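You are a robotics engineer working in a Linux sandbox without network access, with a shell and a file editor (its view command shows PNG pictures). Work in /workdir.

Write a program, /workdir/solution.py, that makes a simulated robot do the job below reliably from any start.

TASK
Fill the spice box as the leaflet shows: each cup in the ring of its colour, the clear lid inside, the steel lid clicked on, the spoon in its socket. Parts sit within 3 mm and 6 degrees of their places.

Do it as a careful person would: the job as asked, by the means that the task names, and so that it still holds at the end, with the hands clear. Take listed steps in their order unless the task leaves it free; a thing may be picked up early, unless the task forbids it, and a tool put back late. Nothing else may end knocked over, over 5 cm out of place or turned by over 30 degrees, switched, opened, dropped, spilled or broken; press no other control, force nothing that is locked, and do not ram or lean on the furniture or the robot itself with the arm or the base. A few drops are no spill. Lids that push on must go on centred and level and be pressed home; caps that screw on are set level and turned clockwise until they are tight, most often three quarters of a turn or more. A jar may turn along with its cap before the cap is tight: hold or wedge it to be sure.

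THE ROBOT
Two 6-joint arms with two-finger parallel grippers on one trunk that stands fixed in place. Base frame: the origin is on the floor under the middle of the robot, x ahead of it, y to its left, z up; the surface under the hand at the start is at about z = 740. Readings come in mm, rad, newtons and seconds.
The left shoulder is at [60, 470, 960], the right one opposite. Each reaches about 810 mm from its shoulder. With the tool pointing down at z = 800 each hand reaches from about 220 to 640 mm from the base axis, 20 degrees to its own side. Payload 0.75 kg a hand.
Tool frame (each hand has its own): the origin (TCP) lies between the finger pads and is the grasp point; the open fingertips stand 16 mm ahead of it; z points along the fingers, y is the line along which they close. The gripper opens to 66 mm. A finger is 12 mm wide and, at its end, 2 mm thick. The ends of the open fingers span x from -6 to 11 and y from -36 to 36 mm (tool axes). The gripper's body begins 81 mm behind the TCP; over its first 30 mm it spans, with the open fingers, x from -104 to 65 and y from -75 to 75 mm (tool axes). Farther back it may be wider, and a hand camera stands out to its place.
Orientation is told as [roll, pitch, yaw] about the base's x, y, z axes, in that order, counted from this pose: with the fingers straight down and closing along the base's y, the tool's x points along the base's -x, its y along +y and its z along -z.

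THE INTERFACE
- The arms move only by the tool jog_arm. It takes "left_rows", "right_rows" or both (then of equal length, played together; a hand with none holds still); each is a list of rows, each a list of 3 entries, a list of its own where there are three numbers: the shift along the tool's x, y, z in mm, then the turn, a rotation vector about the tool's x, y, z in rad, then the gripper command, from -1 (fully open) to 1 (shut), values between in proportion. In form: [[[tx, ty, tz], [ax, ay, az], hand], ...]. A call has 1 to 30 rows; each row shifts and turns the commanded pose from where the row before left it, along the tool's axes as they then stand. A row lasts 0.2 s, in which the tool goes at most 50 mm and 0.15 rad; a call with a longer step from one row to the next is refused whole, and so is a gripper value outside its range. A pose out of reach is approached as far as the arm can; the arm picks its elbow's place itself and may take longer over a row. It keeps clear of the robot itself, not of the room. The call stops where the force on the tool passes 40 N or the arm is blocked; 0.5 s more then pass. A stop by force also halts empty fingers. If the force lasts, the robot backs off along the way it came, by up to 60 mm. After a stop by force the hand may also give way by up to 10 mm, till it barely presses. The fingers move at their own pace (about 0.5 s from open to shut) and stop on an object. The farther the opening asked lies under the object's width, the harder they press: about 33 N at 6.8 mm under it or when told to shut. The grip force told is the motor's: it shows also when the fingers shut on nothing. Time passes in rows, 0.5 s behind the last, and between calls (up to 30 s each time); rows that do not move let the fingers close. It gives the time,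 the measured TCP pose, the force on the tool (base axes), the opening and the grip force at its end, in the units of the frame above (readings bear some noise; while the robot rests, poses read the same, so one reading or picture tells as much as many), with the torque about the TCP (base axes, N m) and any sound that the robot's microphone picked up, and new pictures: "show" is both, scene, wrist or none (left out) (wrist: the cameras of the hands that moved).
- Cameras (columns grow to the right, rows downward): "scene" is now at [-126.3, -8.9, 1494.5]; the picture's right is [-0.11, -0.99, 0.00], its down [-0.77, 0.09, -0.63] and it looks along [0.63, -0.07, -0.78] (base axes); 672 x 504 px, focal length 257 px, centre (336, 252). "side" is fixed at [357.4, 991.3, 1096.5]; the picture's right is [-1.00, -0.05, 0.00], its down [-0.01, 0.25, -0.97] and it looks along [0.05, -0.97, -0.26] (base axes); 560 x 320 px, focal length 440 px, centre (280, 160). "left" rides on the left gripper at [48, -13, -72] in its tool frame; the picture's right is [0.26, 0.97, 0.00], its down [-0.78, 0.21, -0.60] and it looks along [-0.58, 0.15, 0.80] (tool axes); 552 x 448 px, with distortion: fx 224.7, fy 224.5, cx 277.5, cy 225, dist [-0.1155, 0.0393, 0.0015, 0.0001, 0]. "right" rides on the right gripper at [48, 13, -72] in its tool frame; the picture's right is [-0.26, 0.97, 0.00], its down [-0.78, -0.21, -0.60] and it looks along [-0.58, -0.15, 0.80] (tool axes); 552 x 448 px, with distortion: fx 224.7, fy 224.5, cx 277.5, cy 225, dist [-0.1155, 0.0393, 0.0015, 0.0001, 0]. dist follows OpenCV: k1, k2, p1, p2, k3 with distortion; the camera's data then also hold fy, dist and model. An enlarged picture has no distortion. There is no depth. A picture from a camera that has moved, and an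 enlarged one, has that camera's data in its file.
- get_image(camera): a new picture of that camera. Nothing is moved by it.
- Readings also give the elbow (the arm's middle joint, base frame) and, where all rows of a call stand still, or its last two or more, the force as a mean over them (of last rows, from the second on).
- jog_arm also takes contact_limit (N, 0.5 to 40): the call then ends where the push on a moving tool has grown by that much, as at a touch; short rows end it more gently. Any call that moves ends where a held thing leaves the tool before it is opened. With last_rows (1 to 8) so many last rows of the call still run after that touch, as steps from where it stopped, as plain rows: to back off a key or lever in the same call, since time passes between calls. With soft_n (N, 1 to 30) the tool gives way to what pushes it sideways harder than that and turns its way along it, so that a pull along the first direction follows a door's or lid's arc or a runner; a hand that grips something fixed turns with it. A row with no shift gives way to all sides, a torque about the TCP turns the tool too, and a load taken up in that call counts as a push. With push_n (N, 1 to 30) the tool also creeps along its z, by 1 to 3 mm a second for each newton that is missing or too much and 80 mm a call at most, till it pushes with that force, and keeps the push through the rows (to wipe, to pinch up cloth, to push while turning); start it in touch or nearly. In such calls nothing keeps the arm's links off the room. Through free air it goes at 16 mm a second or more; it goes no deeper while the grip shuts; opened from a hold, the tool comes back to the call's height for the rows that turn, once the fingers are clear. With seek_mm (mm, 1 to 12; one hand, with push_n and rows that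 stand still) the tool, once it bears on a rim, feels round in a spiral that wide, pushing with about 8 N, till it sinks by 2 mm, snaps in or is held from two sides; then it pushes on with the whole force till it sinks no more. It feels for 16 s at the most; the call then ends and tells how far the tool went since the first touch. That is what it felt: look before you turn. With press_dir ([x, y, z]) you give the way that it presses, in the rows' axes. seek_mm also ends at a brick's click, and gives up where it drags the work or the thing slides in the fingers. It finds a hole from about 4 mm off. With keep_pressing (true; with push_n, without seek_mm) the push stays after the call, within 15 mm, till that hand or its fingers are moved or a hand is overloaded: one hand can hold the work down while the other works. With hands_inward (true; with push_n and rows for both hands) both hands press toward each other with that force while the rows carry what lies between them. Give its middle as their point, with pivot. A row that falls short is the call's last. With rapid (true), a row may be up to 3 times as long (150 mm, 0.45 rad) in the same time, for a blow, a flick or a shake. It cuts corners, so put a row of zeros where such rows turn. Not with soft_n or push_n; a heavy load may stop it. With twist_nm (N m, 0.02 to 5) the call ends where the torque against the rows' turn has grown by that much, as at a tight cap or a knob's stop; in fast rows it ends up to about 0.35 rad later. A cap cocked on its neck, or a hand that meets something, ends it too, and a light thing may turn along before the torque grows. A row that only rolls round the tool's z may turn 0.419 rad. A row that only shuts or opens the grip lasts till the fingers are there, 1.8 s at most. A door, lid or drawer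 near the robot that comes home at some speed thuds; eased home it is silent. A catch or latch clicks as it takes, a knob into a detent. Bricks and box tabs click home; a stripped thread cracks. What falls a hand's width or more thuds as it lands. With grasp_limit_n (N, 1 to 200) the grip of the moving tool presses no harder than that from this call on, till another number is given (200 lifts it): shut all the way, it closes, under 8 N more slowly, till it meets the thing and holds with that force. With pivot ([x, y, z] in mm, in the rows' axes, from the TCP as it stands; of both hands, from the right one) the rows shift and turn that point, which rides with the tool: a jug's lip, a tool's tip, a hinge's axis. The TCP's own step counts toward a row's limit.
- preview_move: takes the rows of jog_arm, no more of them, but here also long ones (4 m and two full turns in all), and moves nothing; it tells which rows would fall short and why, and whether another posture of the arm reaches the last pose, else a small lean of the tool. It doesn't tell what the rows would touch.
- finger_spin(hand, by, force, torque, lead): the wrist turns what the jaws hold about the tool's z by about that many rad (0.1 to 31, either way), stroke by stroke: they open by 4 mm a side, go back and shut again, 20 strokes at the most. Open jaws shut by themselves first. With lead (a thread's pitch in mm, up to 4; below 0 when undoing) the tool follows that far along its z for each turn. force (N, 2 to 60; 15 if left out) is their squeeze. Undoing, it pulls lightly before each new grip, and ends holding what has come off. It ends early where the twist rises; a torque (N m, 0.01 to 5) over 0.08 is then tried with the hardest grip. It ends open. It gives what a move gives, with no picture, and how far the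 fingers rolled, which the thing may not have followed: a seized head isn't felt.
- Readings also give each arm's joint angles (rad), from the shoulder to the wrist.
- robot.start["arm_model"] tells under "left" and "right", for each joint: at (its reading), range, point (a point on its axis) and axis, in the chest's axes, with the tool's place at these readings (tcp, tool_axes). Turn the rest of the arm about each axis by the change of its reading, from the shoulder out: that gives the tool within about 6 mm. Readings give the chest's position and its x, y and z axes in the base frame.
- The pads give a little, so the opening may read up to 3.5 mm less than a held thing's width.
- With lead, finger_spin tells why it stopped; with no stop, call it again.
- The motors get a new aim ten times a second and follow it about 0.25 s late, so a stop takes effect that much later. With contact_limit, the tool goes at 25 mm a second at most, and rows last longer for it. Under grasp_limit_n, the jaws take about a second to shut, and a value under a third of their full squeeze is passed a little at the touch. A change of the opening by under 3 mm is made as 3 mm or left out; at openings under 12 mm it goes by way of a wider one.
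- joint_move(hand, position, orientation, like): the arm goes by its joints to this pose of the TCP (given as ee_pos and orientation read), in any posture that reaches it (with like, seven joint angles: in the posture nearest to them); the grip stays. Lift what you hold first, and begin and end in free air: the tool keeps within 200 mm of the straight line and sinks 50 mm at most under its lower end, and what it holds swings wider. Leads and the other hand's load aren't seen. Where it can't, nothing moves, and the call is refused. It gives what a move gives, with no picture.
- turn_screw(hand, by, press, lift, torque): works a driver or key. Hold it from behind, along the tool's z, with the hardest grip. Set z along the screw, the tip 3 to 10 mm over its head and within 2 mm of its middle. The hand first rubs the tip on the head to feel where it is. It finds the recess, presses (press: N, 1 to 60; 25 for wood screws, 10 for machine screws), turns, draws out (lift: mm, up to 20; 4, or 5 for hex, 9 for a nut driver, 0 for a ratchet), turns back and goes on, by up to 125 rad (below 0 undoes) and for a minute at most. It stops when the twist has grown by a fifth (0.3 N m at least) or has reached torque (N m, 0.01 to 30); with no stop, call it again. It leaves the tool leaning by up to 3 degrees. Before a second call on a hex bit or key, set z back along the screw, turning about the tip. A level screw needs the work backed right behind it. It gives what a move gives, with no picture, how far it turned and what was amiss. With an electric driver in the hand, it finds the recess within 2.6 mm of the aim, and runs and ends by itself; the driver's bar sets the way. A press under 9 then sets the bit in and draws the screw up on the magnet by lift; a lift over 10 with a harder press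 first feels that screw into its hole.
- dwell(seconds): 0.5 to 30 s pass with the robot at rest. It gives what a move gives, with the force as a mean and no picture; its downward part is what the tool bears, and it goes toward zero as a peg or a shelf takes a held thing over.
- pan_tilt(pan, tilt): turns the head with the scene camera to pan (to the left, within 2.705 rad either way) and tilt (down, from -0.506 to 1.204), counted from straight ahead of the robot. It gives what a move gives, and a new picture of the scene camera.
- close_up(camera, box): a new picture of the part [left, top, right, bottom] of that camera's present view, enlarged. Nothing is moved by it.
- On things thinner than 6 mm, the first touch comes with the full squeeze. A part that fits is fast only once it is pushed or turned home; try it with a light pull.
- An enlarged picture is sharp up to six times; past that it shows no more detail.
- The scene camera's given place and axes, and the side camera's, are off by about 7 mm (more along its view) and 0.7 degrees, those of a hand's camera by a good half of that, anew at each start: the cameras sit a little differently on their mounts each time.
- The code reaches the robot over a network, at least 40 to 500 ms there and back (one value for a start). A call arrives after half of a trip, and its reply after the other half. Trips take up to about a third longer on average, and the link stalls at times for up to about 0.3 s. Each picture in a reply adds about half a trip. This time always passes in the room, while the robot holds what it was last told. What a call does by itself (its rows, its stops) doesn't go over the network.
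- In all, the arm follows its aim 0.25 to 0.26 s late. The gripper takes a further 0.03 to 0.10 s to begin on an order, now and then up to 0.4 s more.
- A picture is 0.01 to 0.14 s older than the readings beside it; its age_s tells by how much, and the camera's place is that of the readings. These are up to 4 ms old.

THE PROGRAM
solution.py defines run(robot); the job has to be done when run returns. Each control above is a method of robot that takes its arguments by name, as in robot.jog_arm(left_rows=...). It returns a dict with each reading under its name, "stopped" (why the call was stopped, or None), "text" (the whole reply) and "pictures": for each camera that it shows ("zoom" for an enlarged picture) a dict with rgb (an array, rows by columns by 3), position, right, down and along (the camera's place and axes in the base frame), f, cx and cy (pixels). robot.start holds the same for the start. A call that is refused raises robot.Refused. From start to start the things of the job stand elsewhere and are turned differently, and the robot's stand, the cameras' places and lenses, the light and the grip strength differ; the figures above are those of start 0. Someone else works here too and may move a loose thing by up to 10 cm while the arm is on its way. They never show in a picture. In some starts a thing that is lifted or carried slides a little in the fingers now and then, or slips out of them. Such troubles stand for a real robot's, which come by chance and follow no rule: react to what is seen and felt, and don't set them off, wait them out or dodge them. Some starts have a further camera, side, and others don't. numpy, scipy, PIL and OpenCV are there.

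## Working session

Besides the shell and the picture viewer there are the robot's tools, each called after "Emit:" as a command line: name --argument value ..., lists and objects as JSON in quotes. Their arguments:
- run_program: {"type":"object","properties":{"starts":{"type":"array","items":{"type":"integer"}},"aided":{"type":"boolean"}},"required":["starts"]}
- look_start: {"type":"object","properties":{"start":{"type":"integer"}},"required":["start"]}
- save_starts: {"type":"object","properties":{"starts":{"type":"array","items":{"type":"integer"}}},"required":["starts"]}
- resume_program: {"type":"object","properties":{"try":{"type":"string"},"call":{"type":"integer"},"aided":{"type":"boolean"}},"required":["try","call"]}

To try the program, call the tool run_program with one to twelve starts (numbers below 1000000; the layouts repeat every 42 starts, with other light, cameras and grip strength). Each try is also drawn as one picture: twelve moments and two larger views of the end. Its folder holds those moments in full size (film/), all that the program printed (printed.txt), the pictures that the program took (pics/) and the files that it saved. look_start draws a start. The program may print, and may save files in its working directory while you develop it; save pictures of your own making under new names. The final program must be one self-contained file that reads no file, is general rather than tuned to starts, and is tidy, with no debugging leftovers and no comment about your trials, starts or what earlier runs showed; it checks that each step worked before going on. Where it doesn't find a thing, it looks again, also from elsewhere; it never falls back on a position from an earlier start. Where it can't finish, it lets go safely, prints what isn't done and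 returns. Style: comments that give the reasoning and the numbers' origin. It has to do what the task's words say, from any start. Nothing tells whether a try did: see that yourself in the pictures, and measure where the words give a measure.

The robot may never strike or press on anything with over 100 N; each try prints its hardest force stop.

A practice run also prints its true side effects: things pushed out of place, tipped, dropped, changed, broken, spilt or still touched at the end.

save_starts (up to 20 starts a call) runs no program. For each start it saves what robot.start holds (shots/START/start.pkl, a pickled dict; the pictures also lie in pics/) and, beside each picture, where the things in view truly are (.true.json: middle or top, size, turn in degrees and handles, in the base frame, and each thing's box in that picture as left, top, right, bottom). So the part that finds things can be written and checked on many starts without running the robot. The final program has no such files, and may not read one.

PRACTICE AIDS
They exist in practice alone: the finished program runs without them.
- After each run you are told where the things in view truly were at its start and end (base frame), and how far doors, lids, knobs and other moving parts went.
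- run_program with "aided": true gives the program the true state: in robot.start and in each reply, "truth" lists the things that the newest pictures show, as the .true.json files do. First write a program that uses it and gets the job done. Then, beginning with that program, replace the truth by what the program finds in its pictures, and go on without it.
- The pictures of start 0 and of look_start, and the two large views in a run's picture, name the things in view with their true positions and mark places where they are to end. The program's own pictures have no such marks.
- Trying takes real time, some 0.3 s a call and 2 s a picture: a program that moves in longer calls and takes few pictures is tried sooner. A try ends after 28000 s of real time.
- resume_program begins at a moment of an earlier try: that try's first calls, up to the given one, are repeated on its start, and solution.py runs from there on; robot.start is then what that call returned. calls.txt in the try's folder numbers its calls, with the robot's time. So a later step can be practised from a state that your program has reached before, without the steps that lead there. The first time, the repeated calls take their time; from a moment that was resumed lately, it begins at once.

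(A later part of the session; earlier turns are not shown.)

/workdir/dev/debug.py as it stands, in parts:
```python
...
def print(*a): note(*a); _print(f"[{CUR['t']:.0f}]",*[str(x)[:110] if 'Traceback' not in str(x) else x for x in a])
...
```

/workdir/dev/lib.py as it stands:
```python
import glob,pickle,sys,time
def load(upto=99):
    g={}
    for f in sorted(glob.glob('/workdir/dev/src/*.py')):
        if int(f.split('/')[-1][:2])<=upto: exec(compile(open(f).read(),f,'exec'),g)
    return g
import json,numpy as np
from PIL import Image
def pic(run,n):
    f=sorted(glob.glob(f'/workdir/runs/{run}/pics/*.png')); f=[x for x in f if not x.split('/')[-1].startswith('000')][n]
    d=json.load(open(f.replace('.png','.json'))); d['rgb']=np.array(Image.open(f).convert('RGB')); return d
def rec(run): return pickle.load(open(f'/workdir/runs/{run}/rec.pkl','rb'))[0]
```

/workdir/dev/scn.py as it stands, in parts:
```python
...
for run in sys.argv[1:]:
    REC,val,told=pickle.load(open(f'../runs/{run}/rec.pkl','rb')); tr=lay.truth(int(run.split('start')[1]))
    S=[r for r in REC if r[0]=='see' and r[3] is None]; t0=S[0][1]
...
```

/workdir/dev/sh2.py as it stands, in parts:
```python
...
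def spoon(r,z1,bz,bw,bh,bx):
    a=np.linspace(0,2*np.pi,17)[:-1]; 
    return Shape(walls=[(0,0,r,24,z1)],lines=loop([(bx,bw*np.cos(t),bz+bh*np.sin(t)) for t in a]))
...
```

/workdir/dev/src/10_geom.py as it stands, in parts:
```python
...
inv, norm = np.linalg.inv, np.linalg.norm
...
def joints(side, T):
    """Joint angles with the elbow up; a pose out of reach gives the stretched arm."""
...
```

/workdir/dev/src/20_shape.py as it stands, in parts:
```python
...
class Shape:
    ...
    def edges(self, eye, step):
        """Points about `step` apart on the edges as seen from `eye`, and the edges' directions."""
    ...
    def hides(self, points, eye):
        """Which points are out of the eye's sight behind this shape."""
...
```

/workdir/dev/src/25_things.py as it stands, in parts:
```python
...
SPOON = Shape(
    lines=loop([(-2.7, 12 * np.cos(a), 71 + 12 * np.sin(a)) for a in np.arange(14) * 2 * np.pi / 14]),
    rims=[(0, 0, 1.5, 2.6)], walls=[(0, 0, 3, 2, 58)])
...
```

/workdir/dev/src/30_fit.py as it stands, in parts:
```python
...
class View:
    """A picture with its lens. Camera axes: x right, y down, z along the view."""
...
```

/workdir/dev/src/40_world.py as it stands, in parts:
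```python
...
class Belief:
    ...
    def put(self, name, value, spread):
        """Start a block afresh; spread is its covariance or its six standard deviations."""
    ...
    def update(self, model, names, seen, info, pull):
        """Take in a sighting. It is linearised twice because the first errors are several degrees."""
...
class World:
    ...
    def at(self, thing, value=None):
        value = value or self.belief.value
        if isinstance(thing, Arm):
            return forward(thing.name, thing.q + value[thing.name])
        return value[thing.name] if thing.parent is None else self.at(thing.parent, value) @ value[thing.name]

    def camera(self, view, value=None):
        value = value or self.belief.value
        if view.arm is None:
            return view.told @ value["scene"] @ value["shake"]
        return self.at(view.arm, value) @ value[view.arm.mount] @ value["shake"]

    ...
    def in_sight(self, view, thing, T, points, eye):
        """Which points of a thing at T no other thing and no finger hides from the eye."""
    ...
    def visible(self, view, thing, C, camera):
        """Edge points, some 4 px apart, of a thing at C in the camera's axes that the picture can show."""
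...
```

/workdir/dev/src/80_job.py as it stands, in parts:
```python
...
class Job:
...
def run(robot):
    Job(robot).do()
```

View /workdir/dev/m.png

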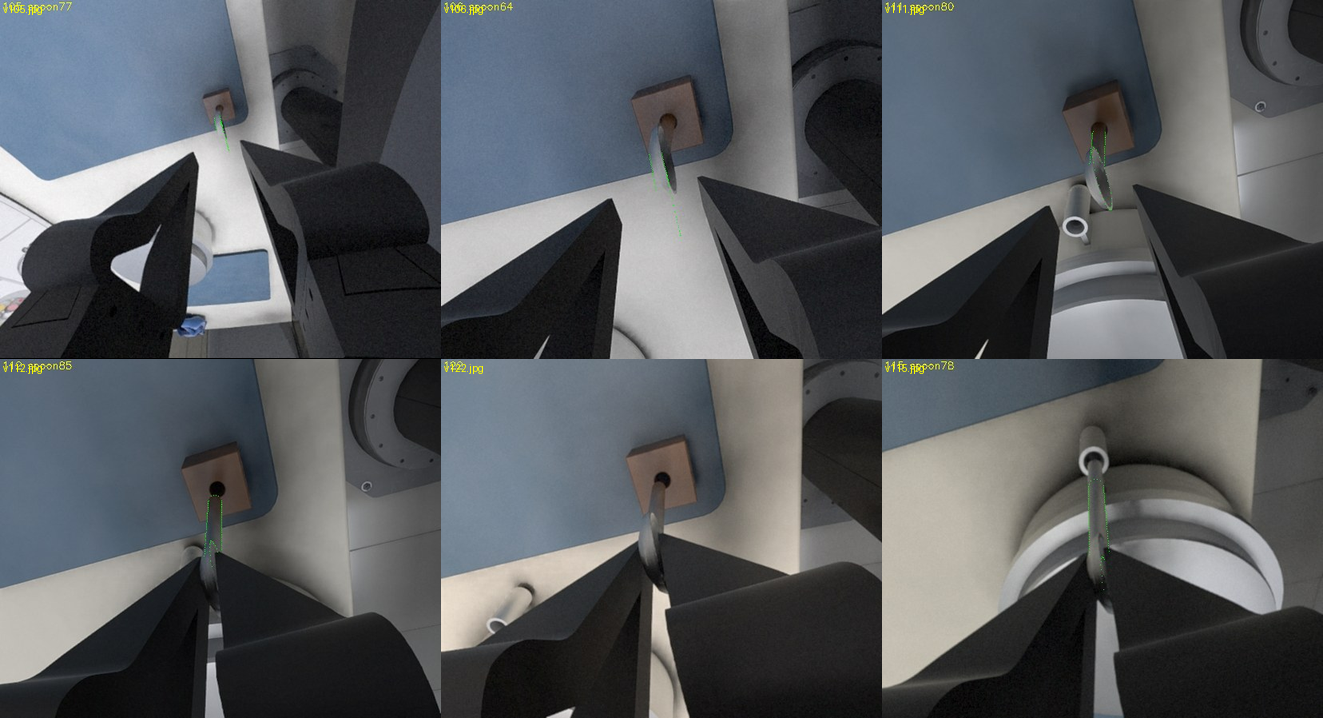

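```bash
cd /workdir/dev; cat > rp.py <<'E'
# rebuild a world from a run's final belief
from lib import *
G=load(99); G['note']=lambda *a:None; globals().update(G)
np.set_printoptions(precision=1,suppress=True,linewidth=180)
def world(run):
    R,val,mounts=pickle.load(open(f'../runs/{run}/rec.pkl','rb'))
    class Rb: start=pickle.load(open(f"../shots/{int(run.split('start')[1])%42}/start.pkl",'rb'))
    j=Job(Rb); w=j.world
    for k,v in val.items(): w.belief.put(k,v,np.ones(6)*1e-3)
    for s,a in w.arms.items(): a.told_mount=mounts[s]
    for t in w.things: t.known=t.name in val
    return j,w,R
def view(w,run,n,arm=None,opening=66):
    v=View(pic(run,n),arm)
    if arm: arm.q=joints(arm.name,v.told@inv(arm.told_mount)); arm.opening=opening
    return v
E
python3 - <<'E'
from rp import *
j,w,R=world('014_start0'); a=w.arms['right']
print([ (round(r[1]),r[5]) for r in R if r[0]=='read' and 514<r[1]<535])
w.spoon.parent=a
for t in (w.holder,w.clear_lid,w.steel_lid): t.parent=w.box
for t in w.cups: t.parent=w.holder
v=view(w,'014_start0',122,a,4.4); print(w.belief.value['spoon'])
cam=w.camera(v); C=inv(cam)@w.at(w.spoon); eye=inv(C)[:3,3]; print(eye)
P,_=SPOON.edges(eye,1.3); print(len(P),SPOON.hides(P,eye).sum(),w.in_sight(v,w.spoon,w.at(w.spoon),P,cam[:3,3]).sum(), len(w.visible(v,w.spoon,C,cam)[0]))
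E
```

```text
[(515, 25.5), (516, 25.5), (518, 25.5), (518, 4.5), (520, 4.2), (521, 4.2), (526, 4.2), (533, 4.2)]
[[ 0.  -1.   0.   3.3]
 [-1.  -0.  -0.  -0. ]
 [ 0.  -0.  -1.  80.1]
 [ 0.   0.   0.   1. ]]
[-15.2 -42.9 154.9]
154 8 72 52
```

```bash
cd /workdir/dev; ls; wc -l src/*.py
```

```text
a.txt
a1.pkl
a1.py
a2.py
a3.py
a4.py
a5.py
a6.py
a7.py
b.txt
base0.py
batch.py
build.sh
cl.py
ctl0.py
debug.py
ed.py
f15.png
f6.png
kin0.py
lay.py
lib.py
m.png
mont.py
rp.py
scn.py
sh1.py
sh2.py
sh3.py
sh4.py
sh5.py
sl.py
src
t_fall.py
t_plan.py
t_scan.py
t_surv.py
t_tint.py
vis0.py
  140 src/10_geom.py
   71 src/20_shape.py
   89 src/25_things.py
  150 src/30_fit.py
  256 src/40_world.py
  170 src/50_survey.py
  146 src/60_arm.py
  268 src/70_plan.py
  374 src/80_job.py
 1664 total
```

```bash
cd /workdir/dev; cat src/10_geom.py src/20_shape.py src/25_things.py
```

```text
import contextlib
import copy
from collections import namedtuple

import cv2
import numpy as np
from scipy.spatial import ConvexHull
from scipy.spatial.transform import Rotation

# Lengths are in mm and angles in rad. A pose is a 4 x 4 matrix; a small change of a pose is six
# numbers in the pose's own axes, a shift and then a rotation vector.
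DEG = np.pi / 180
UP = np.array([0.0, 0.0, 1.0])
RNG = np.random.default_rng(0)
inv, norm = np.linalg.inv, np.linalg.norm


class Trouble(Exception):
    """A step did not work out; the text says what was seen or felt."""


# ---------------------------------------------------------------------------------- geometry

def rot_x(a):
    return np.array([[1, 0, 0], [0, np.cos(a), -np.sin(a)], [0, np.sin(a), np.cos(a)]])


def rot_y(a):
    return np.array([[np.cos(a), 0, np.sin(a)], [0, 1, 0], [-np.sin(a), 0, np.cos(a)]])


def rot_z(a):
    return np.array([[np.cos(a), -np.sin(a), 0], [np.sin(a), np.cos(a), 0], [0, 0, 1]])


def turn(vector):
    return Rotation.from_rotvec(vector).as_matrix()


def turn_of(R):
    return cv2.Rodrigues(np.ascontiguousarray(R[:3, :3]))[0].ravel()


def pose(p=(0, 0, 0), R=None):
    T = np.eye(4)
    T[:3, 3] = p
    if R is not None:
        T[:3, :3] = R
    return T


def nudged(T, d):
    return T @ pose(d[:3], turn(d[3:]))


def between(A, B):
    """The change that nudges A into B."""
    D = inv(A) @ B
    return np.r_[D[:3, 3], turn_of(D)]


def shifted(T, v):
    return pose(T[:3, 3] + v, T[:3, :3])


def apply(T, points):
    return np.asarray(points, float) @ T[:3, :3].T + T[:3, 3]


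def unit(v):
    return v / (norm(v, axis=-1, keepdims=True) + 1e-12)


def heading(a):
    return np.stack([np.cos(a), np.sin(a), np.zeros_like(a)], -1)


def wrap(a):
    return (a + np.pi) % (2 * np.pi) - np.pi


def yaw_of(T):
    return np.arctan2(T[1, 0] - T[0, 1], T[0, 0] + T[1, 1])


def tilt_of(T):
    return np.arccos(np.clip(T[2, 2], -1, 1))


def upright(p, yaw=0.0):
    return pose(p, rot_z(yaw))


# -------------------------------------------------------------------------------- kinematics

# From the arm model in robot.start, which is the same for both arms: waist, shoulder, elbow,
# forearm roll, wrist pitch, hand roll. The upper arm is cranked by 60 mm over its 300 mm.
SHOULDER = {"left": np.array([60.0, 470.0, 960.0]), "right": np.array([60.0, -470.0, 960.0])}
UPPER_ARM, FOREARM, HAND, CRANK = np.hypot(300, 60), 300.0, 199.7, np.arctan2(60, 300)
FLANGE = np.array([[0, 0, 1.0], [0, 1, 0], [-1, 0, 0]])
DOWN = np.diag([-1.0, 1.0, -1.0])
STRETCH = 594.0      # farthest use of the 606 mm from shoulder to wrist; the elbow needs some bend
# N m for each radian that a joint lies off its command, from the force readings while pressing.
STIFFNESS = np.array([43, 265, 227, 78, 37, 10.4])
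DRIFT = 0.0005       # change of a joint's offset over a move of 300 mm


def forward(side, q):
    a, b = q[1] + CRANK, q[1] + q[2] - np.pi / 2
    wrist = rot_z(q[0]) @ [UPPER_ARM * np.sin(a) + FOREARM * np.cos(b), 0,
                           UPPER_ARM * np.cos(a) - FOREARM * np.sin(b)]
    R = rot_z(q[0]) @ rot_y(b) @ rot_x(q[3]) @ rot_y(q[4]) @ rot_x(q[5]) @ FLANGE
    return pose(SHOULDER[side] + wrist + HAND * R[:, 2], R)


def wrist_of(side, T):
    return T[:3, 3] - HAND * T[:3, 2] - SHOULDER[side]


def joints(side, T):
    """Joint angles with the elbow up; a pose out of reach gives the stretched arm."""
    w = wrist_of(side, T)
    r, d = np.hypot(w[0], w[1]), min(norm(w), UPPER_ARM + FOREARM - 0.01)
    waist = np.arctan2(w[1], w[0])
    a = np.arctan2(r, w[2]) - np.arccos((UPPER_ARM ** 2 + d * d - FOREARM ** 2) / (2 * UPPER_ARM * d))
    b = np.arctan2(UPPER_ARM * np.cos(a) - w[2], r - UPPER_ARM * np.sin(a))
    M = (rot_z(waist) @ rot_y(b)).T @ T[:3, :3] @ FLANGE.T
    return np.array([waist, a - CRANK, b + np.pi / 2 - a + CRANK, np.arctan2(M[1, 0], -M[2, 0]),
                     np.arccos(np.clip(M[0, 0], -1, 1)), np.arctan2(M[0, 1], M[0, 2])])


def tool_axes(yaw, lean=0.0):
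    """Fingers down, turned by yaw; a positive lean swings their tips away from the camera."""
    return rot_z(yaw) @ rot_y(-lean) @ DOWN


def read_pose(reply, side):
    R = Rotation.from_euler("xyz", reply[side + "_orientation"]).as_matrix() @ DOWN
    return pose(reply[side + "_ee_pos"], R)


# ------------------------------------------------------------------------------------ shapes

class Shape:
    """What a thing shows to a camera, in its own axes (z up, origin under its middle).

    rims (x, y, z, r) and lines (from, to) are edges. walls (x, y, r, z0, z1) are tubes, which give
    an outline and hide what is behind them, as do plates (x, y, z, r) and blocks (corner points).
    tints (points, colour) are patches of known colour. `faint` is for a thing that can be seen through.
    """

    def __init__(self, rims=(), lines=(), walls=(), plates=(), blocks=(), tints=(), faint=False):
        self.faint = faint
        self.rims, self.lines, self.walls, self.plates = list(rims), list(lines), list(walls), list(plates)
        self.blocks = [ConvexHull(b).equations for b in blocks]
        self.spots = np.array([p for points, _ in tints for p in points], float)
        self.colours = np.array([colour for points, colour in tints for _ in points])

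    def edges(self, eye, step):
        """Points about `step` apart on the edges as seen from `eye`, and the edges' directions."""
        points, along, lines = [], [], list(self.lines)
        for x, y, z, r in self.rims:
            a = np.linspace(0, 2 * np.pi, int(np.clip(2 * np.pi * r / step, 12, 240)), endpoint=False)
            points.append([x, y, z] + r * heading(a))
            along.append(heading(a + np.pi / 2))
        for x, y, r, z0, z1 in self.walls:
            away = np.hypot(eye[0] - x, eye[1] - y)
            for hand in (-1, 1) if away > 1.15 * r else ():
                foot = [x, y, 0] + r * heading(np.arctan2(eye[1] - y, eye[0] - x) + hand * np.arccos(r / away))
                lines.append((foot + z0 * UP, foot + z1 * UP))
        for a, b in np.array(lines, float):
            n = int(np.clip(norm(b - a) / step, 2, 80))
            points.append(a + (np.arange(n)[:, None] + 0.5) / n * (b - a))
            along.append(np.tile(unit(b - a), (n, 1)))
        return np.vstack(points), np.vstack(along)

    def hides(self, points, eye):
        """Which points are out of the eye's sight behind this shape."""
        ray, hidden = unit(eye - points), np.zeros(len(points), bool)
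        for x, y, r, z0, z1 in self.walls:
            # The tube is taken 0.2 mm slimmer so that it does not hide its own outline.
            rel, a = points[:, :2] - [x, y], (ray[:, :2] ** 2).sum(1) + 1e-12
            b = (rel * ray[:, :2]).sum(1) / a
            root = b * b - ((rel ** 2).sum(1) - (r - 0.2) ** 2) / a
            for hand in (-1, 1):
                s = hand * np.sqrt(np.abs(root)) - b
                z = points[:, 2] + s * ray[:, 2]
                hidden |= (root > 0) & (s > 1.5) & (z > z0) & (z < z1)
        for x, y, z, r in self.plates:
            s = (z - points[:, 2]) / (ray[:, 2] + 1e-12)
            hidden |= (s > 0.3) & (norm(points[:, :2] + s[:, None] * ray[:, :2] - [x, y], axis=1) < r)
        for faces in self.blocks:
            closing = ray @ faces[:, :3].T + 1e-12
            s = -(points @ faces[:, :3].T + faces[:, 3]) / closing
            enter = np.where(closing < 0, s, 0.5).max(1, initial=0.5)
            leave = np.where(closing > 0, s, np.inf).min(1)
            hidden |= enter < np.minimum(leave, norm(eye - points, axis=1))
        return hidden


def brick(xs, ys, zs):
    return [(x, y, z) for x in xs for y in ys for z in zs]


def loop(corners):
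    return list(zip(corners, corners[1:] + corners[:1]))


def around(centre, r, n=6):
    return np.asarray(centre, float) + r * heading(np.arange(n) * 2 * np.pi / n)


# The sizes below were measured by fitting these very shapes to enlarged pictures from several sides.
# A colour is the logarithm of red, green and blue over those of the table top in the same picture
# of the head camera, which takes out brightness and colour cast.
TABLE = 740.0          # height of the table top, as given
BOARD_TOP = 9.0        # the two boards on which the parts are laid out
BOARD_HALF = np.array([165.0, 155.0])

# The box: its x axis points at the blue key, and the spoon's socket stands off its -y side.
BOX_OUT, BOX_IN, BOX_TOP, BOX_FLOOR = 87.0, 84.9, 56.0, 4.4
SOCKET_Y, SOCKET_TOP = -106.4, 40.6
BOX = Shape(
    rims=[(0, 0, BOX_TOP, BOX_OUT), (0, 0, BOX_TOP, BOX_IN), (0, 0, BOX_FLOOR, BOX_IN), (0, 0, 0, BOX_OUT),
          (0, SOCKET_Y, SOCKET_TOP, 6.45), (0, SOCKET_Y, SOCKET_TOP, 4.3), (0, SOCKET_Y, 5.8, 6.45)],
    lines=loop([(78, -5, BOX_FLOOR), (78, -5, 39.8), (78, 0, 48.5), (78, 5, 39.8), (78, 5, BOX_FLOOR)]),
    walls=[(0, 0, BOX_OUT, 0, BOX_TOP), (0, SOCKET_Y, 6.45, 5.8, SOCKET_TOP)],
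    plates=[(0, 0, BOX_FLOOR - 0.1, BOX_OUT)],
    tints=[([(78, 0, z) for z in (28, 33, 38)], (-1.89, -1.56, -0.94))])

# The holder: its x axis points at the notch. The rings are listed in the leaflet's order of filling.
HOLDER_TOP, RING_PITCH = 20.0, 56.0
RINGS = {"salt": np.zeros(3)}
RINGS.update((name, RING_PITCH * heading(a * DEG)) for name, a in (
    ("fennel", 30), ("mustard", -30), ("chilli", 90), ("turmeric", -90), ("rock salt", -150), ("cumin", 150)))
RING_COLOURS = {"salt": (0.17, 0.20, 0.27), "fennel": (-0.36, -0.19, -0.53), "mustard": (-1.08, -1.07, -0.98),
                "chilli": (-0.22, -0.84, -0.81), "turmeric": (0.05, -0.13, -0.66),
                "rock salt": (0.07, -0.12, -0.01), "cumin": (-0.59, -0.75, -0.81)}
HOLDER = Shape(
    rims=[(0, 0, HOLDER_TOP, 83)] + [(x, y, HOLDER_TOP, r) for x, y, _ in RINGS.values() for r in (21.6, 26)],
    plates=[(0, 0, HOLDER_TOP - 0.1, 83)],
    tints=[(around(RINGS[name] + HOLDER_TOP * UP, 23.8), colour) for name, colour in RING_COLOURS.items()])

# A cup: rim, surface of the spice, and the upper edge of the chamfer round its foot.
CUP_RADIUS, CUP_FOOT, CUP_TOP, SPICE_TOP = 21.0, 17.5, 43.0, 34.3
SPICE_COLOURS = {"salt": (0.03, 0.06, 0.12), "fennel": (-0.55, -0.36, -0.84), "mustard": (-1.03, -1.08, -1.01),
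                 "chilli": (-0.07, -0.99, -1.06), "turmeric": (0.02, -0.25, -1.34),
                 "rock salt": (-0.01, -0.28, -0.18), "cumin": (-0.63, -0.85, -1.0)}


def cup_shape(colour):
    return Shape(rims=[(0, 0, CUP_TOP, 20.3), (0, 0, SPICE_TOP, 19.5), (0, 0, 3.8, CUP_RADIUS)],
                 walls=[(0, 0, CUP_RADIUS, 3.8, CUP_TOP - 1)],
                 plates=[(0, 0, SPICE_TOP - 0.1, CUP_RADIUS), (0, 0, 3.8, CUP_RADIUS - 0.5)],
                 tints=[(around(SPICE_TOP * UP, r), colour) for r in (6, 13)])


# Of the clear lid only the knob hides anything. The steel lid is a drum on a wider skirt.
CLEAR_LID = Shape(rims=[(0, 0, 1.6, 83), (0, 0, 6.5, 10), (0, 0, 18.7, 10), (0, 0, 21, 8)],
                  walls=[(0, 0, 10, 6.5, 18.7)], plates=[(0, 0, 18.7, 10)],
                  tints=[(around(21 * UP, 4), (0.24, 0.26, 0.31))], faint=True)
STEEL_LID = Shape(
    rims=[(0, 0, 3, 91), (0, 0, 11.2, 91), (0, 0, 11.2, 81), (0, 0, 26.5, 81),
          (0, 0, 33, 12.8), (0, 0, 47.1, 12.8), (0, 0, 49, 10.9)],
    walls=[(0, 0, 91, 3, 11.2), (0, 0, 81, 11.2, 26.5), (0, 0, 12.8, 33, 47.1)],
    plates=[(0, 0, 11.1, 91), (0, 0, 26.5, 81), (0, 0, 47.1, 12.8)],
    tints=[(around(49 * UP, 6), (-1.28, -1.29, -1.25))])

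# The spoon stands on the tip of its handle, with the hollow of its bowl toward -x, in a wooden block.
SPOON = Shape(
    lines=loop([(-2.7, 12 * np.cos(a), 71 + 12 * np.sin(a)) for a in np.arange(14) * 2 * np.pi / 14]),
    rims=[(0, 0, 1.5, 2.6)], walls=[(0, 0, 3, 2, 58)])
BLOCK = Shape(lines=loop([(-15, -15, 22), (15, -15, 22), (15, 15, 22), (-15, 15, 22)])
              + loop([(-15, -15, 0), (15, -15, 0), (15, 15, 0), (-15, 15, 0)])
              + [((x, y, 0), (x, y, 22)) for x in (-15, 15) for y in (-15, 15)],
              rims=[(0, 0, 22, 4)], blocks=[brick((-14.8, 14.8), (-14.8, 14.8), (0, 21.9))],
              tints=[(brick((-10, 10), (-10, 10), (22,)), (-0.49, -0.75, -0.9))])
BOARD = Shape(lines=loop([(x * BOARD_HALF[0], y * BOARD_HALF[1], BOARD_TOP)
                          for x, y in ((-1, -1), (1, -1), (1, 1), (-1, 1))]),
              tints=[(brick((-152, -50, 50, 152), (-142, -50, 50, 142), (BOARD_TOP,)), (-0.92, -0.68, -0.46))])


def finger_section(opening, z, hand, margin=0.0):
    """Corners of a finger's cross-section at tool height z: it widens from a 9 x 2 mm tip at z = 16."""
    d = 17 - z
    front, back = 7.4 + 0.205 * d + margin, -1.7 - 0.351 * d - margin
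    inner, outer = opening / 2 - 0.15 + 0.095 * d - margin, opening / 2 + 1.64 + 0.428 * d + margin
    return [(x, hand * y, z + margin) for x, y in ((front, inner), (front, outer), (back, outer), (back, inner))]


def fingers(opening):
    """The fingers' outline as a hand's camera sees it, and what they and their knuckles hide."""
    lines, blocks = [], []
    for hand in (-1, 1):
        tip, root = finger_section(opening, 16.1, hand), finger_section(opening, -14, hand)
        lines += [(tip[1], root[1]), (tip[0], tip[3]), (tip[3], root[3])]
        blocks.append(finger_section(opening, 16.1, hand, 1.0) + finger_section(opening, -45, hand, 1.0))
        blocks.append(brick((-26, 32), (hand * (opening / 2 + 3), hand * (opening / 2 + 32)), (-82, -36)))
    return Shape(lines=lines), Shape(blocks=blocks)
```

```bash
cd /workdir/dev; cat src/30_fit.py src/40_world.py
```

```text
# ---------------------------------------------------------------- fitting a shape to a picture

# A fitted pose in the camera's axes; the information and the pull (information times offset) that the
# picture alone gives about it; and the share of the shape's edge points that lie on edges of the picture.
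Sighting = namedtuple("Sighting", "pose info pull share")


class View:
    """A picture with its lens. Camera axes: x right, y down, z along the view."""

    def __init__(self, picture, arm=None):
        self.arm = arm      # the arm that carries the camera; None for the head
        u, _, vt = np.linalg.svd(np.array([picture["right"], picture["down"], picture["along"]]).T)
        self.told = pose(picture["position"], u @ vt)
        self.focal = np.array([picture["f"], picture.get("fy", picture["f"])])
        self.centre = np.array([picture["cx"], picture["cy"]]) - 0.5
        self.lens = picture.get("dist")
        self.rgb = picture["rgb"].astype(np.float32) / 255
        self.size = np.array(self.rgb.shape[1::-1])
        # The square root evens out the grain and lets edges in the shade count as much as lit ones.
        self.image = cv2.GaussianBlur(np.sqrt(self.rgb + 0.01), (0, 0), 0.7)
        self.field, self.grain = edge_field(self.image)

    def softened(self):
        """The picture with most of its grain blurred away, so that faint edges stand out."""
        soft = copy.copy(self)
        soft.image, soft.grain = cv2.GaussianBlur(self.image, (0, 0), 1.1), 0.35 * self.grain
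        return soft

    def pixels(self, X):
        """Where points, given in the camera's axes, lie in the picture."""
        x, y = (np.clip(X[..., k] / np.maximum(X[..., 2], 1), -3, 3) for k in (0, 1))
        if self.lens is not None:
            k1, k2, p1, p2, k3 = self.lens
            r = x * x + y * y
            g = 1 + r * (k1 + r * (k2 + r * k3))
            x, y = x * g + 2 * p1 * x * y + p2 * (r + 2 * x * x), y * g + p1 * (r + 2 * y * y) + 2 * p2 * x * y
        return np.stack([x, y], -1) * self.focal + self.centre

    def inside(self, uv, margin=3):
        return ((uv > margin) & (uv < self.size - 1 - margin)).all(-1)

    def linearised(self, C, points, along):
        """For a thing at C: its edge points' pixels, their normals, and pixels per change of C."""
        X = apply(C, points)
        uv = self.pixels(X)
        tangent = unit(self.pixels(X + 0.05 * along @ C[:3, :3].T) - uv)
        normal = tangent[:, ::-1] * [1, -1]
        slope = np.stack([((self.pixels(X + 0.01 * C[:3, k]) - uv) * normal).sum(1) for k in range(3)], 1) / 0.01
        return uv, normal, np.c_[slope, np.cross(points, slope)]

    def peaks(self, uv, normal, reach):
        """The four strongest edges across each point: their offsets in pixels and weights (0 to 1)."""
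        t = np.arange(-reach - 1, reach + 1.01, 0.5)
        across = uv[:, None] + t[:, None] * normal[:, None]
        tangent = normal[:, None, ::-1] * [1, -1]
        profile = np.mean([sample(self.image, across + k * tangent) for k in (-1.5, 0, 1.5)], 0)
        g = norm(profile[:, 2:] - profile[:, :-2], axis=2)
        a, b, c = g[:, :-2], g[:, 1:-1], g[:, 2:]
        where = t[2:-2] + 0.25 * (a - c) / np.minimum(a - 2 * b + c, -1e-9)
        strength = np.where((b >= a) & (b > c), b, 0)
        best = np.argsort(-strength, 1)[:, :4]
        strength = np.take_along_axis(strength, best, 1)
        return np.take_along_axis(where, best, 1), strength ** 2 / (strength ** 2 + self.grain ** 2)


def sample(image, uv):
    return cv2.remap(image, uv.astype(np.float32), None, cv2.INTER_LINEAR, borderMode=cv2.BORDER_REPLICATE)


def edge_field(image):
    """Edge directions as double-angle vectors, so that polarity drops out and speckle averages away.

    Their length saturates at edges well above the grain, which is returned too.
    """
    gx, gy = (cv2.Sobel(image, cv2.CV_32F, k, 1 - k, scale=1 / 8) for k in (1, 0))
    xx, xy, yy = (gx * gx).sum(2), (gx * gy).sum(2), (gy * gy).sum(2)
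    grain = max(0.009, 2.0 * float(np.sqrt(np.median(xx + yy))))
    return np.dstack([xx - yy, 2 * xy]) / (xx + yy + 4 * grain ** 2)[..., None], grain


def doubled(normal):
    return np.stack([normal[:, 0] ** 2 - normal[:, 1] ** 2, 2 * normal[:, 0] * normal[:, 1]], 1)


def draws(cov, n):
    w, v = np.linalg.eigh(cov)
    return RNG.normal(size=(n, 6)) @ (v * np.sqrt(np.maximum(w, 0))).T


def search(view, C, prior, points, along):
    """Bring a rough pose within a few pixels: try many, on less and less blurred edges."""
    keep = RNG.permutation(len(points))[:160]
    points, along = points[keep], along[keep]
    _, normal, J = view.linearised(C, points, along)
    stiff, soft = J.T @ J / len(J), inv(prior)
    spread = np.sqrt(np.trace(stiff @ prior))
    if spread < 2.5:
        return C
    tried = draws(prior * 1.7, 2500)
    for blur in [b for b in (9, 9, 5, 5, 2.5, 2.5, 1.3) if b < max(0.6 * spread, 2.6)]:
        moved = points @ turn(tried[:, 3:]).transpose(0, 2, 1) + tried[:, None, :3]
        uv = view.pixels(apply(C, moved))
        match = (sample(cv2.GaussianBlur(view.field, (0, 0), blur), uv) * doubled(normal)).sum(2)
        score = (match * view.inside(uv)).mean(1)
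        score = score / max(score.max(), 1e-9) - 0.008 * ((tried @ soft) * tried).sum(1)
        best = tried[np.argsort(-score)[:50]]
        tried = np.r_[best, np.repeat(best, 20, 0) + draws(inv(3 * soft + 8 * stiff / blur ** 2), 1000)]
    return nudged(C, best[0])


def refine(view, expected, prior, C, points, along, reach):
    """Lock the edges on. Rims lie close beside each other, so this starts from many poses."""
    uv, normal, J = view.linearised(C, points, along)
    where, weight = view.peaks(uv, normal, reach)
    # An edge is on the shape within 0.7 px, or 0.35 mm from close by, where the shapes' faults show.
    close = max(0.7, 0.35 * np.median(view.focal[0] / apply(C, points)[:, 2]))
    # Neighbouring points share their errors, so a picture counts as 40 points at the most.
    worth = min(1, 40 / len(J)) / (0.43 * close) ** 2
    soft, back = inv(prior), between(C, expected)
    d = np.r_[np.zeros((1, 6)), draws(inv(soft + 30 * J.T @ J / len(J) / reach ** 2), 80)]
    for width in np.r_[np.linspace(max(0.35 * reach, close), close, 5), close, close, close]:
        like = weight * np.exp(-0.5 * ((d @ J.T)[..., None] - where) ** 2 / width ** 2)
        pick = like.argmax(2)
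        like, aim = like.max(2), where[np.arange(len(J)), pick]
        info = worth * (like[:, None] * J.T) @ J
        pull = worth * (like * aim) @ J
        d = np.linalg.solve(info + soft, (pull + soft @ back)[..., None])[..., 0]
    best = np.argmax(worth * close ** 2 * like.sum(1) - 0.5 * (((d - back) @ soft) * (d - back)).sum(1))
    return Sighting(nudged(C, d[best]), info[best], pull[best] - info[best] @ d[best], like[best].mean())


def fit(view, expected, prior, visible):
    """Find a thing that is expected at a pose in the camera's axes, with covariance `prior`.

    visible(C) gives its edge points in sight. Returns a Sighting, or None if too little is in sight.
    """
    C = expected
    for reach in (None, 6, 3):
        points, along = visible(C)
        if len(points) < 20:
            return None
        if reach is None:
            C = search(view, C, prior, points, along)
        else:
            seen = refine(view, expected, prior, C, points, along, reach)
            C = seen.pose
    return seen



# ------------------------------------------------------------- what is believed about the scene

# What no calibration explains (lens, rounding, the picture's age) is new in every picture.
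SHAKE = [0.15, 0.15, 0.3, 0.0007, 0.0007, 0.0007]


class Belief:
    """One Kalman filter over named blocks, each a pose or a vector of six numbers."""

    def __init__(self):
        self.value, self.rows, self.cov = {}, {}, np.zeros((0, 0))

    def put(self, name, value, spread):
        """Start a block afresh; spread is its covariance or its six standard deviations."""
        if name not in self.rows:
            self.rows[name] = np.arange(6) + len(self.cov)
            self.cov = np.pad(self.cov, (0, 6))
        self.value[name] = value
        self.cov[self.rows[name]] = self.cov[:, self.rows[name]] = 0
        self.loosen(name, spread)

    def loosen(self, name, spread):
        self.cov[np.ix_(self.rows[name], self.rows[name])] += spread if np.ndim(spread) == 2 else np.diag(spread) ** 2

    def changed(self, change, names):
        value = dict(self.value)
        for name in names:
            d = change[self.rows[name]]
            value[name] = nudged(value[name], d) if value[name].ndim == 2 else value[name] + d
        return value

    def slope(self, model, names, change):
        """The pose that `model` gives after a change of the state, and its derivative by the state."""
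        value = self.changed(change, names)
        T, H = model(value), np.zeros((6, len(self.cov)))
        for name in names:
            for row in self.rows[name]:
                step = change.copy()
                step[row] += 1e-4
                H[:, row] = between(T, model({**value, name: self.changed(step, [name])[name]})) / 1e-4
        return T, H

    def predict(self, model, names):
        T, H = self.slope(model, names, np.zeros(len(self.cov)))
        return T, H @ self.cov @ H.T

    def update(self, model, names, seen, info, pull):
        """Take in a sighting. It is linearised twice because the first errors are several degrees."""
        change = np.zeros(len(self.cov))
        for _ in range(2):
            T, H = self.slope(model, names, change)
            gain = self.cov @ H.T @ inv(np.eye(6) + info @ H @ self.cov @ H.T)
            change = gain @ (pull - info @ (between(seen, T) - H @ change))
        self.value = self.changed(change, self.rows)
        self.cov = self.cov - gain @ info @ H @ self.cov
        self.cov = (self.cov + self.cov.T) / 2


class Thing:
    """A thing of the job. Its pose is kept relative to its parent: a hand, another thing or nothing.

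    solids (x, y, r, height) are what a hand has to keep clear of. `sure` is the share of its edge
    points that has to lie on edges of a picture for it to count as seen there. It stands level on a
    board if its middle is `base` or more inside the board's edge. `turns` says that its yaw matters.
    """

    def __init__(self, name, shape, solids, sure, base, turns=False):
        self.name, self.shape, self.solids, self.sure, self.base = name, shape, solids, sure, base
        self.turns, self.parent, self.known = turns, None, False
        self.radius, self.height = (solids[0][2], max(s[3] for s in solids)) if solids else (0, 0)
        self.middle = self.height / 2 * UP

    def spread(self, across, height, tilt, yaw, T=np.eye(4)):
        """A covariance for its pose T, from standard deviations; a round thing's yaw is left out."""
        cov = np.diag([across, across, height, tilt, tilt, yaw if self.turns else 1e-3]) ** 2
        cov[:3, :3] = T[:3, :3].T @ cov[:3, :3] @ T[:3, :3]
        return cov


class World:
    """The things, the errors of arms and cameras, and the looking that keeps them up to date.

    The readings come from the motors, and the true hand lies up to 6 degrees from them. Six joint
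    offsets an arm and the camera's place on the hand explain that to within a millimetre, so they
    are estimated along with the things from every picture.
    """

    def __init__(self, robot):
        self.robot, self.belief, self.arms = robot, Belief(), {}
        self.belief.put("scene", pose(), [7, 7, 10, 0.7 * DEG, 0.7 * DEG, 0.7 * DEG])
        self.belief.put("shake", pose(), SHAKE)
        self.box = Thing("box", BOX, [(0, 0, BOX_OUT, BOX_TOP), (0, SOCKET_Y, 7, SOCKET_TOP)], 0.45, 25, True)
        self.holder = Thing("holder", HOLDER, [(0, 0, 83, HOLDER_TOP)], 0.45, 80, True)
        self.cups = [Thing(name, cup_shape(SPICE_COLOURS[name]), [(0, 0, CUP_RADIUS, CUP_TOP)], 0.42, 12)
                     for name in RINGS]
        self.clear_lid = Thing("clear lid", CLEAR_LID, [(0, 0, 83, 3), (0, 0, 10, 21)], 0.45, 25)
        self.steel_lid = Thing("steel lid", STEEL_LID, [(0, 0, 91, 11), (0, 0, 81, 29), (0, 0, 13, 49)], 0.45, 25)
        self.spoon = Thing("spoon", SPOON, [(0, 0, 12, 83)], 0.45, 0, True)
        self.block = Thing("spoon block", BLOCK, [(0, 0, 20, 22)], 0.5, 0, True)
        self.boards = [Thing(side + " board", BOARD, [], 0.55, 0, True) for side in ("right", "left")]
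        self.things = [*self.boards, self.box, self.holder, self.steel_lid, self.clear_lid, self.block,
                       *self.cups, self.spoon]
        self.table_edge, self.heard = None, ""

    # Poses, as functions of the filter's values.

    def chain(self, thing):
        """A thing and all that it rides on."""
        return [] if thing is None else [thing] + self.chain(thing.parent)

    def at(self, thing, value=None):
        value = value or self.belief.value
        if isinstance(thing, Arm):
            return forward(thing.name, thing.q + value[thing.name])
        return value[thing.name] if thing.parent is None else self.at(thing.parent, value) @ value[thing.name]

    def camera(self, view, value=None):
        value = value or self.belief.value
        if view.arm is None:
            return view.told @ value["scene"] @ value["shake"]
        return self.at(view.arm, value) @ value[view.arm.mount] @ value["shake"]

    def settle(self, thing, T, spread, parent=None):
        """From now on the thing is at T relative to `parent`."""
        thing.parent, thing.known = parent, True
        self.belief.put(thing.name, T, spread)

    def lose(self, thing):
        """The thing is not where it was believed to be; that place is kept as a hint."""
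        self.settle(thing, self.at(thing), np.ones(6))
        thing.known = False

    def others(self, *but):
        return [t for t in self.things if t not in but and all(link.known for link in self.chain(t))]

    def riders(self, thing):
        """The shapes of what rides on a thing, with their poses in its axes."""
        return [(t.shape, inv(self.at(thing)) @ self.at(t)) for t in self.things if thing in self.chain(t)[1:]]

    def inside_boards(self, points):
        """How far points lie inside the edge of a board, seen from above; negative beside the boards."""
        depths = [(BOARD_HALF - np.abs(apply(inv(self.at(b)), points)[..., :2])).min(-1)
                  for b in self.boards if b.known]
        return np.max(depths, 0) if depths else -np.inf

    def back_edge(self):
        """The x at which the boards end. Some 60 mm behind it stands the leaflet."""
        return max([self.at(b)[0, 3] + BOARD_HALF[0] for b in self.boards if b.known], default=700)

    def rest(self, thing, p):
        """What a thing with its middle over p rests on: its height, and the doubt in that and in the tilt."""
        if thing in self.boards:
            return TABLE, 0.5, 0.002
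        for other in self.others(thing, self.spoon, *self.boards):
            overlap = thing.radius + other.radius - norm(p[:2] - self.at(other)[:2, 3])
            if thing is not self.box and other.parent is None and overlap > 9:
                return self.at(other)[2, 3] + 0.45 * other.height, 0.3 * other.height, 0.2
        depth = self.inside_boards(p)
        if depth > thing.base or depth < -thing.radius - 3:
            return TABLE + BOARD_TOP * (depth > 0), 0.5, 0.002
        # Across a board's edge a cup leans by 20 degrees, a wide part by 5.
        return TABLE + BOARD_TOP * (0.9 if depth > 20 else 0.5), 5, 0.2 if thing.radius < 30 else 0.07

    # Pictures.

    def picture(self, arm=None, box=None):
        """A picture from a hand or from the head, enlarged if a box is given."""
        name = arm.name if arm else "scene"
        if box is None:
            view = View(self.robot.get_image(camera=name)["pictures"][name], arm)
        else:
            view = View(self.robot.close_up(camera=name, box=[int(v) for v in box])["pictures"]["zoom"], arm)
        if arm:
            arm.q = joints(arm.name, view.told @ inv(arm.told_mount))
        self.belief.put("shake", pose(), SHAKE)
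        return view

    def enlarged(self, wide, p, times):
        """A new picture of the part of a camera's whole view that lies round the point p."""
        half = wide.size / times / 2
        middle = np.clip(wide.pixels(apply(inv(self.camera(wide)), p)), half, wide.size - half)
        return self.picture(wide.arm, np.r_[middle - half, middle + half])

    def in_sight(self, view, thing, T, points, eye):
        """Which points of a thing at T no other thing and no finger hides from the eye."""
        points, free = apply(T, points), np.ones(len(points), bool)
        screens = [(t.shape, self.at(t)) for t in self.others() if thing not in self.chain(t)]
        screens += [(shape, T @ place) for shape, place in self.riders(thing)]
        if view.arm:
            screens.append((fingers(view.arm.opening)[1], self.at(view.arm)))
        for shape, place in screens:
            free &= ~shape.hides(apply(inv(place), points), apply(inv(place), eye))
        return free

    def visible(self, view, thing, C, camera):
        """Edge points, some 4 px apart, of a thing at C in the camera's axes that the picture can show."""
        eye = inv(C)[:3, 3]
        points, along = thing.shape.edges(eye, 4 * norm(eye) / view.focal[0])
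        X = apply(C, points)
        keep = view.inside(view.pixels(X)) & (X[:, 2] > 20) & ~thing.shape.hides(points, eye)
        keep &= self.in_sight(view, thing, camera @ C, points, camera[:3, 3])
        return points[keep], along[keep]

    def model(self, view, thing):
        names = ["shake"] + ([view.arm.name, view.arm.mount] if view.arm else ["scene"])
        names += [link.name for link in self.chain(thing) if link.name not in names]
        return lambda value: inv(self.camera(view, value)) @ self.at(thing, value), names

    def match(self, view, thing, place, expected, prior):
        """Fit a thing to a picture. What hides it is judged with the thing at `place`."""
        return fit(view.softened() if thing.shape.faint else view, expected, prior,
                   lambda C: self.visible(view, thing, C, place @ inv(C)))

    def observe(self, view, thing, slack=None, news_only=False):
        """Look for a thing in a picture and learn from it: True, False, or None if it is out of sight.

        With a slack, the thing may have shifted that much; this is believed if it fits clearly better.
        `news_only` is for a view that was had before, whose errors must not be counted twice.
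        """
        expected, prior = self.belief.predict(*self.model(view, thing))
        seen = self.match(view, thing, self.at(thing), expected, prior)
        if seen is None:
            return None
        moved = slack is not None and self.match(view, thing, self.at(thing), expected, prior + slack)
        if moved and moved.share > max(seen.share + 0.07, thing.sure):
            self.belief.loosen(thing.name, slack)
            self.take_in(view, thing, moved)
            return True
        if seen.share > thing.sure and not news_only:
            self.take_in(view, thing, seen)
        return bool(seen.share > thing.sure)

    def take_in(self, view, thing, seen):
        """Learn from a fit, allowing for edges that lie a quarter pixel or 0.1 mm off the shape's."""
        eye, size = inv(seen.pose)[:3, 3], thing.radius or BOARD_HALF[0]
        fault = np.hypot(0.1, 0.25 * norm(eye) / view.focal[0])
        floor = np.diag([1, 1, 1, size ** -2, size ** -2, size ** -2]) * fault ** 2
        floor[:3, :3] += np.outer(eye, eye) * (fault / size) ** 2      # distance is judged by size
        keep = inv(np.eye(6) + seen.info @ floor)
        self.belief.update(*self.model(view, thing), seen.pose, keep @ seen.info, keep @ seen.pull)

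    def find_fingers(self, arm):
        """The fingers' outline tells where the camera truly sits on the hand."""
        view = self.picture(arm)
        outline = fingers(arm.opening)[0].edges(None, 1.2)

        def model(value):
            return inv(value[arm.mount] @ value["shake"])

        names = [arm.mount, "shake"]
        seen = fit(view, *self.belief.predict(model, names), lambda C: outline)
        if seen.share > 0.6:
            self.belief.update(model, names, seen.pose, seen.info, seen.pull)
        return seen.share > 0.6
```

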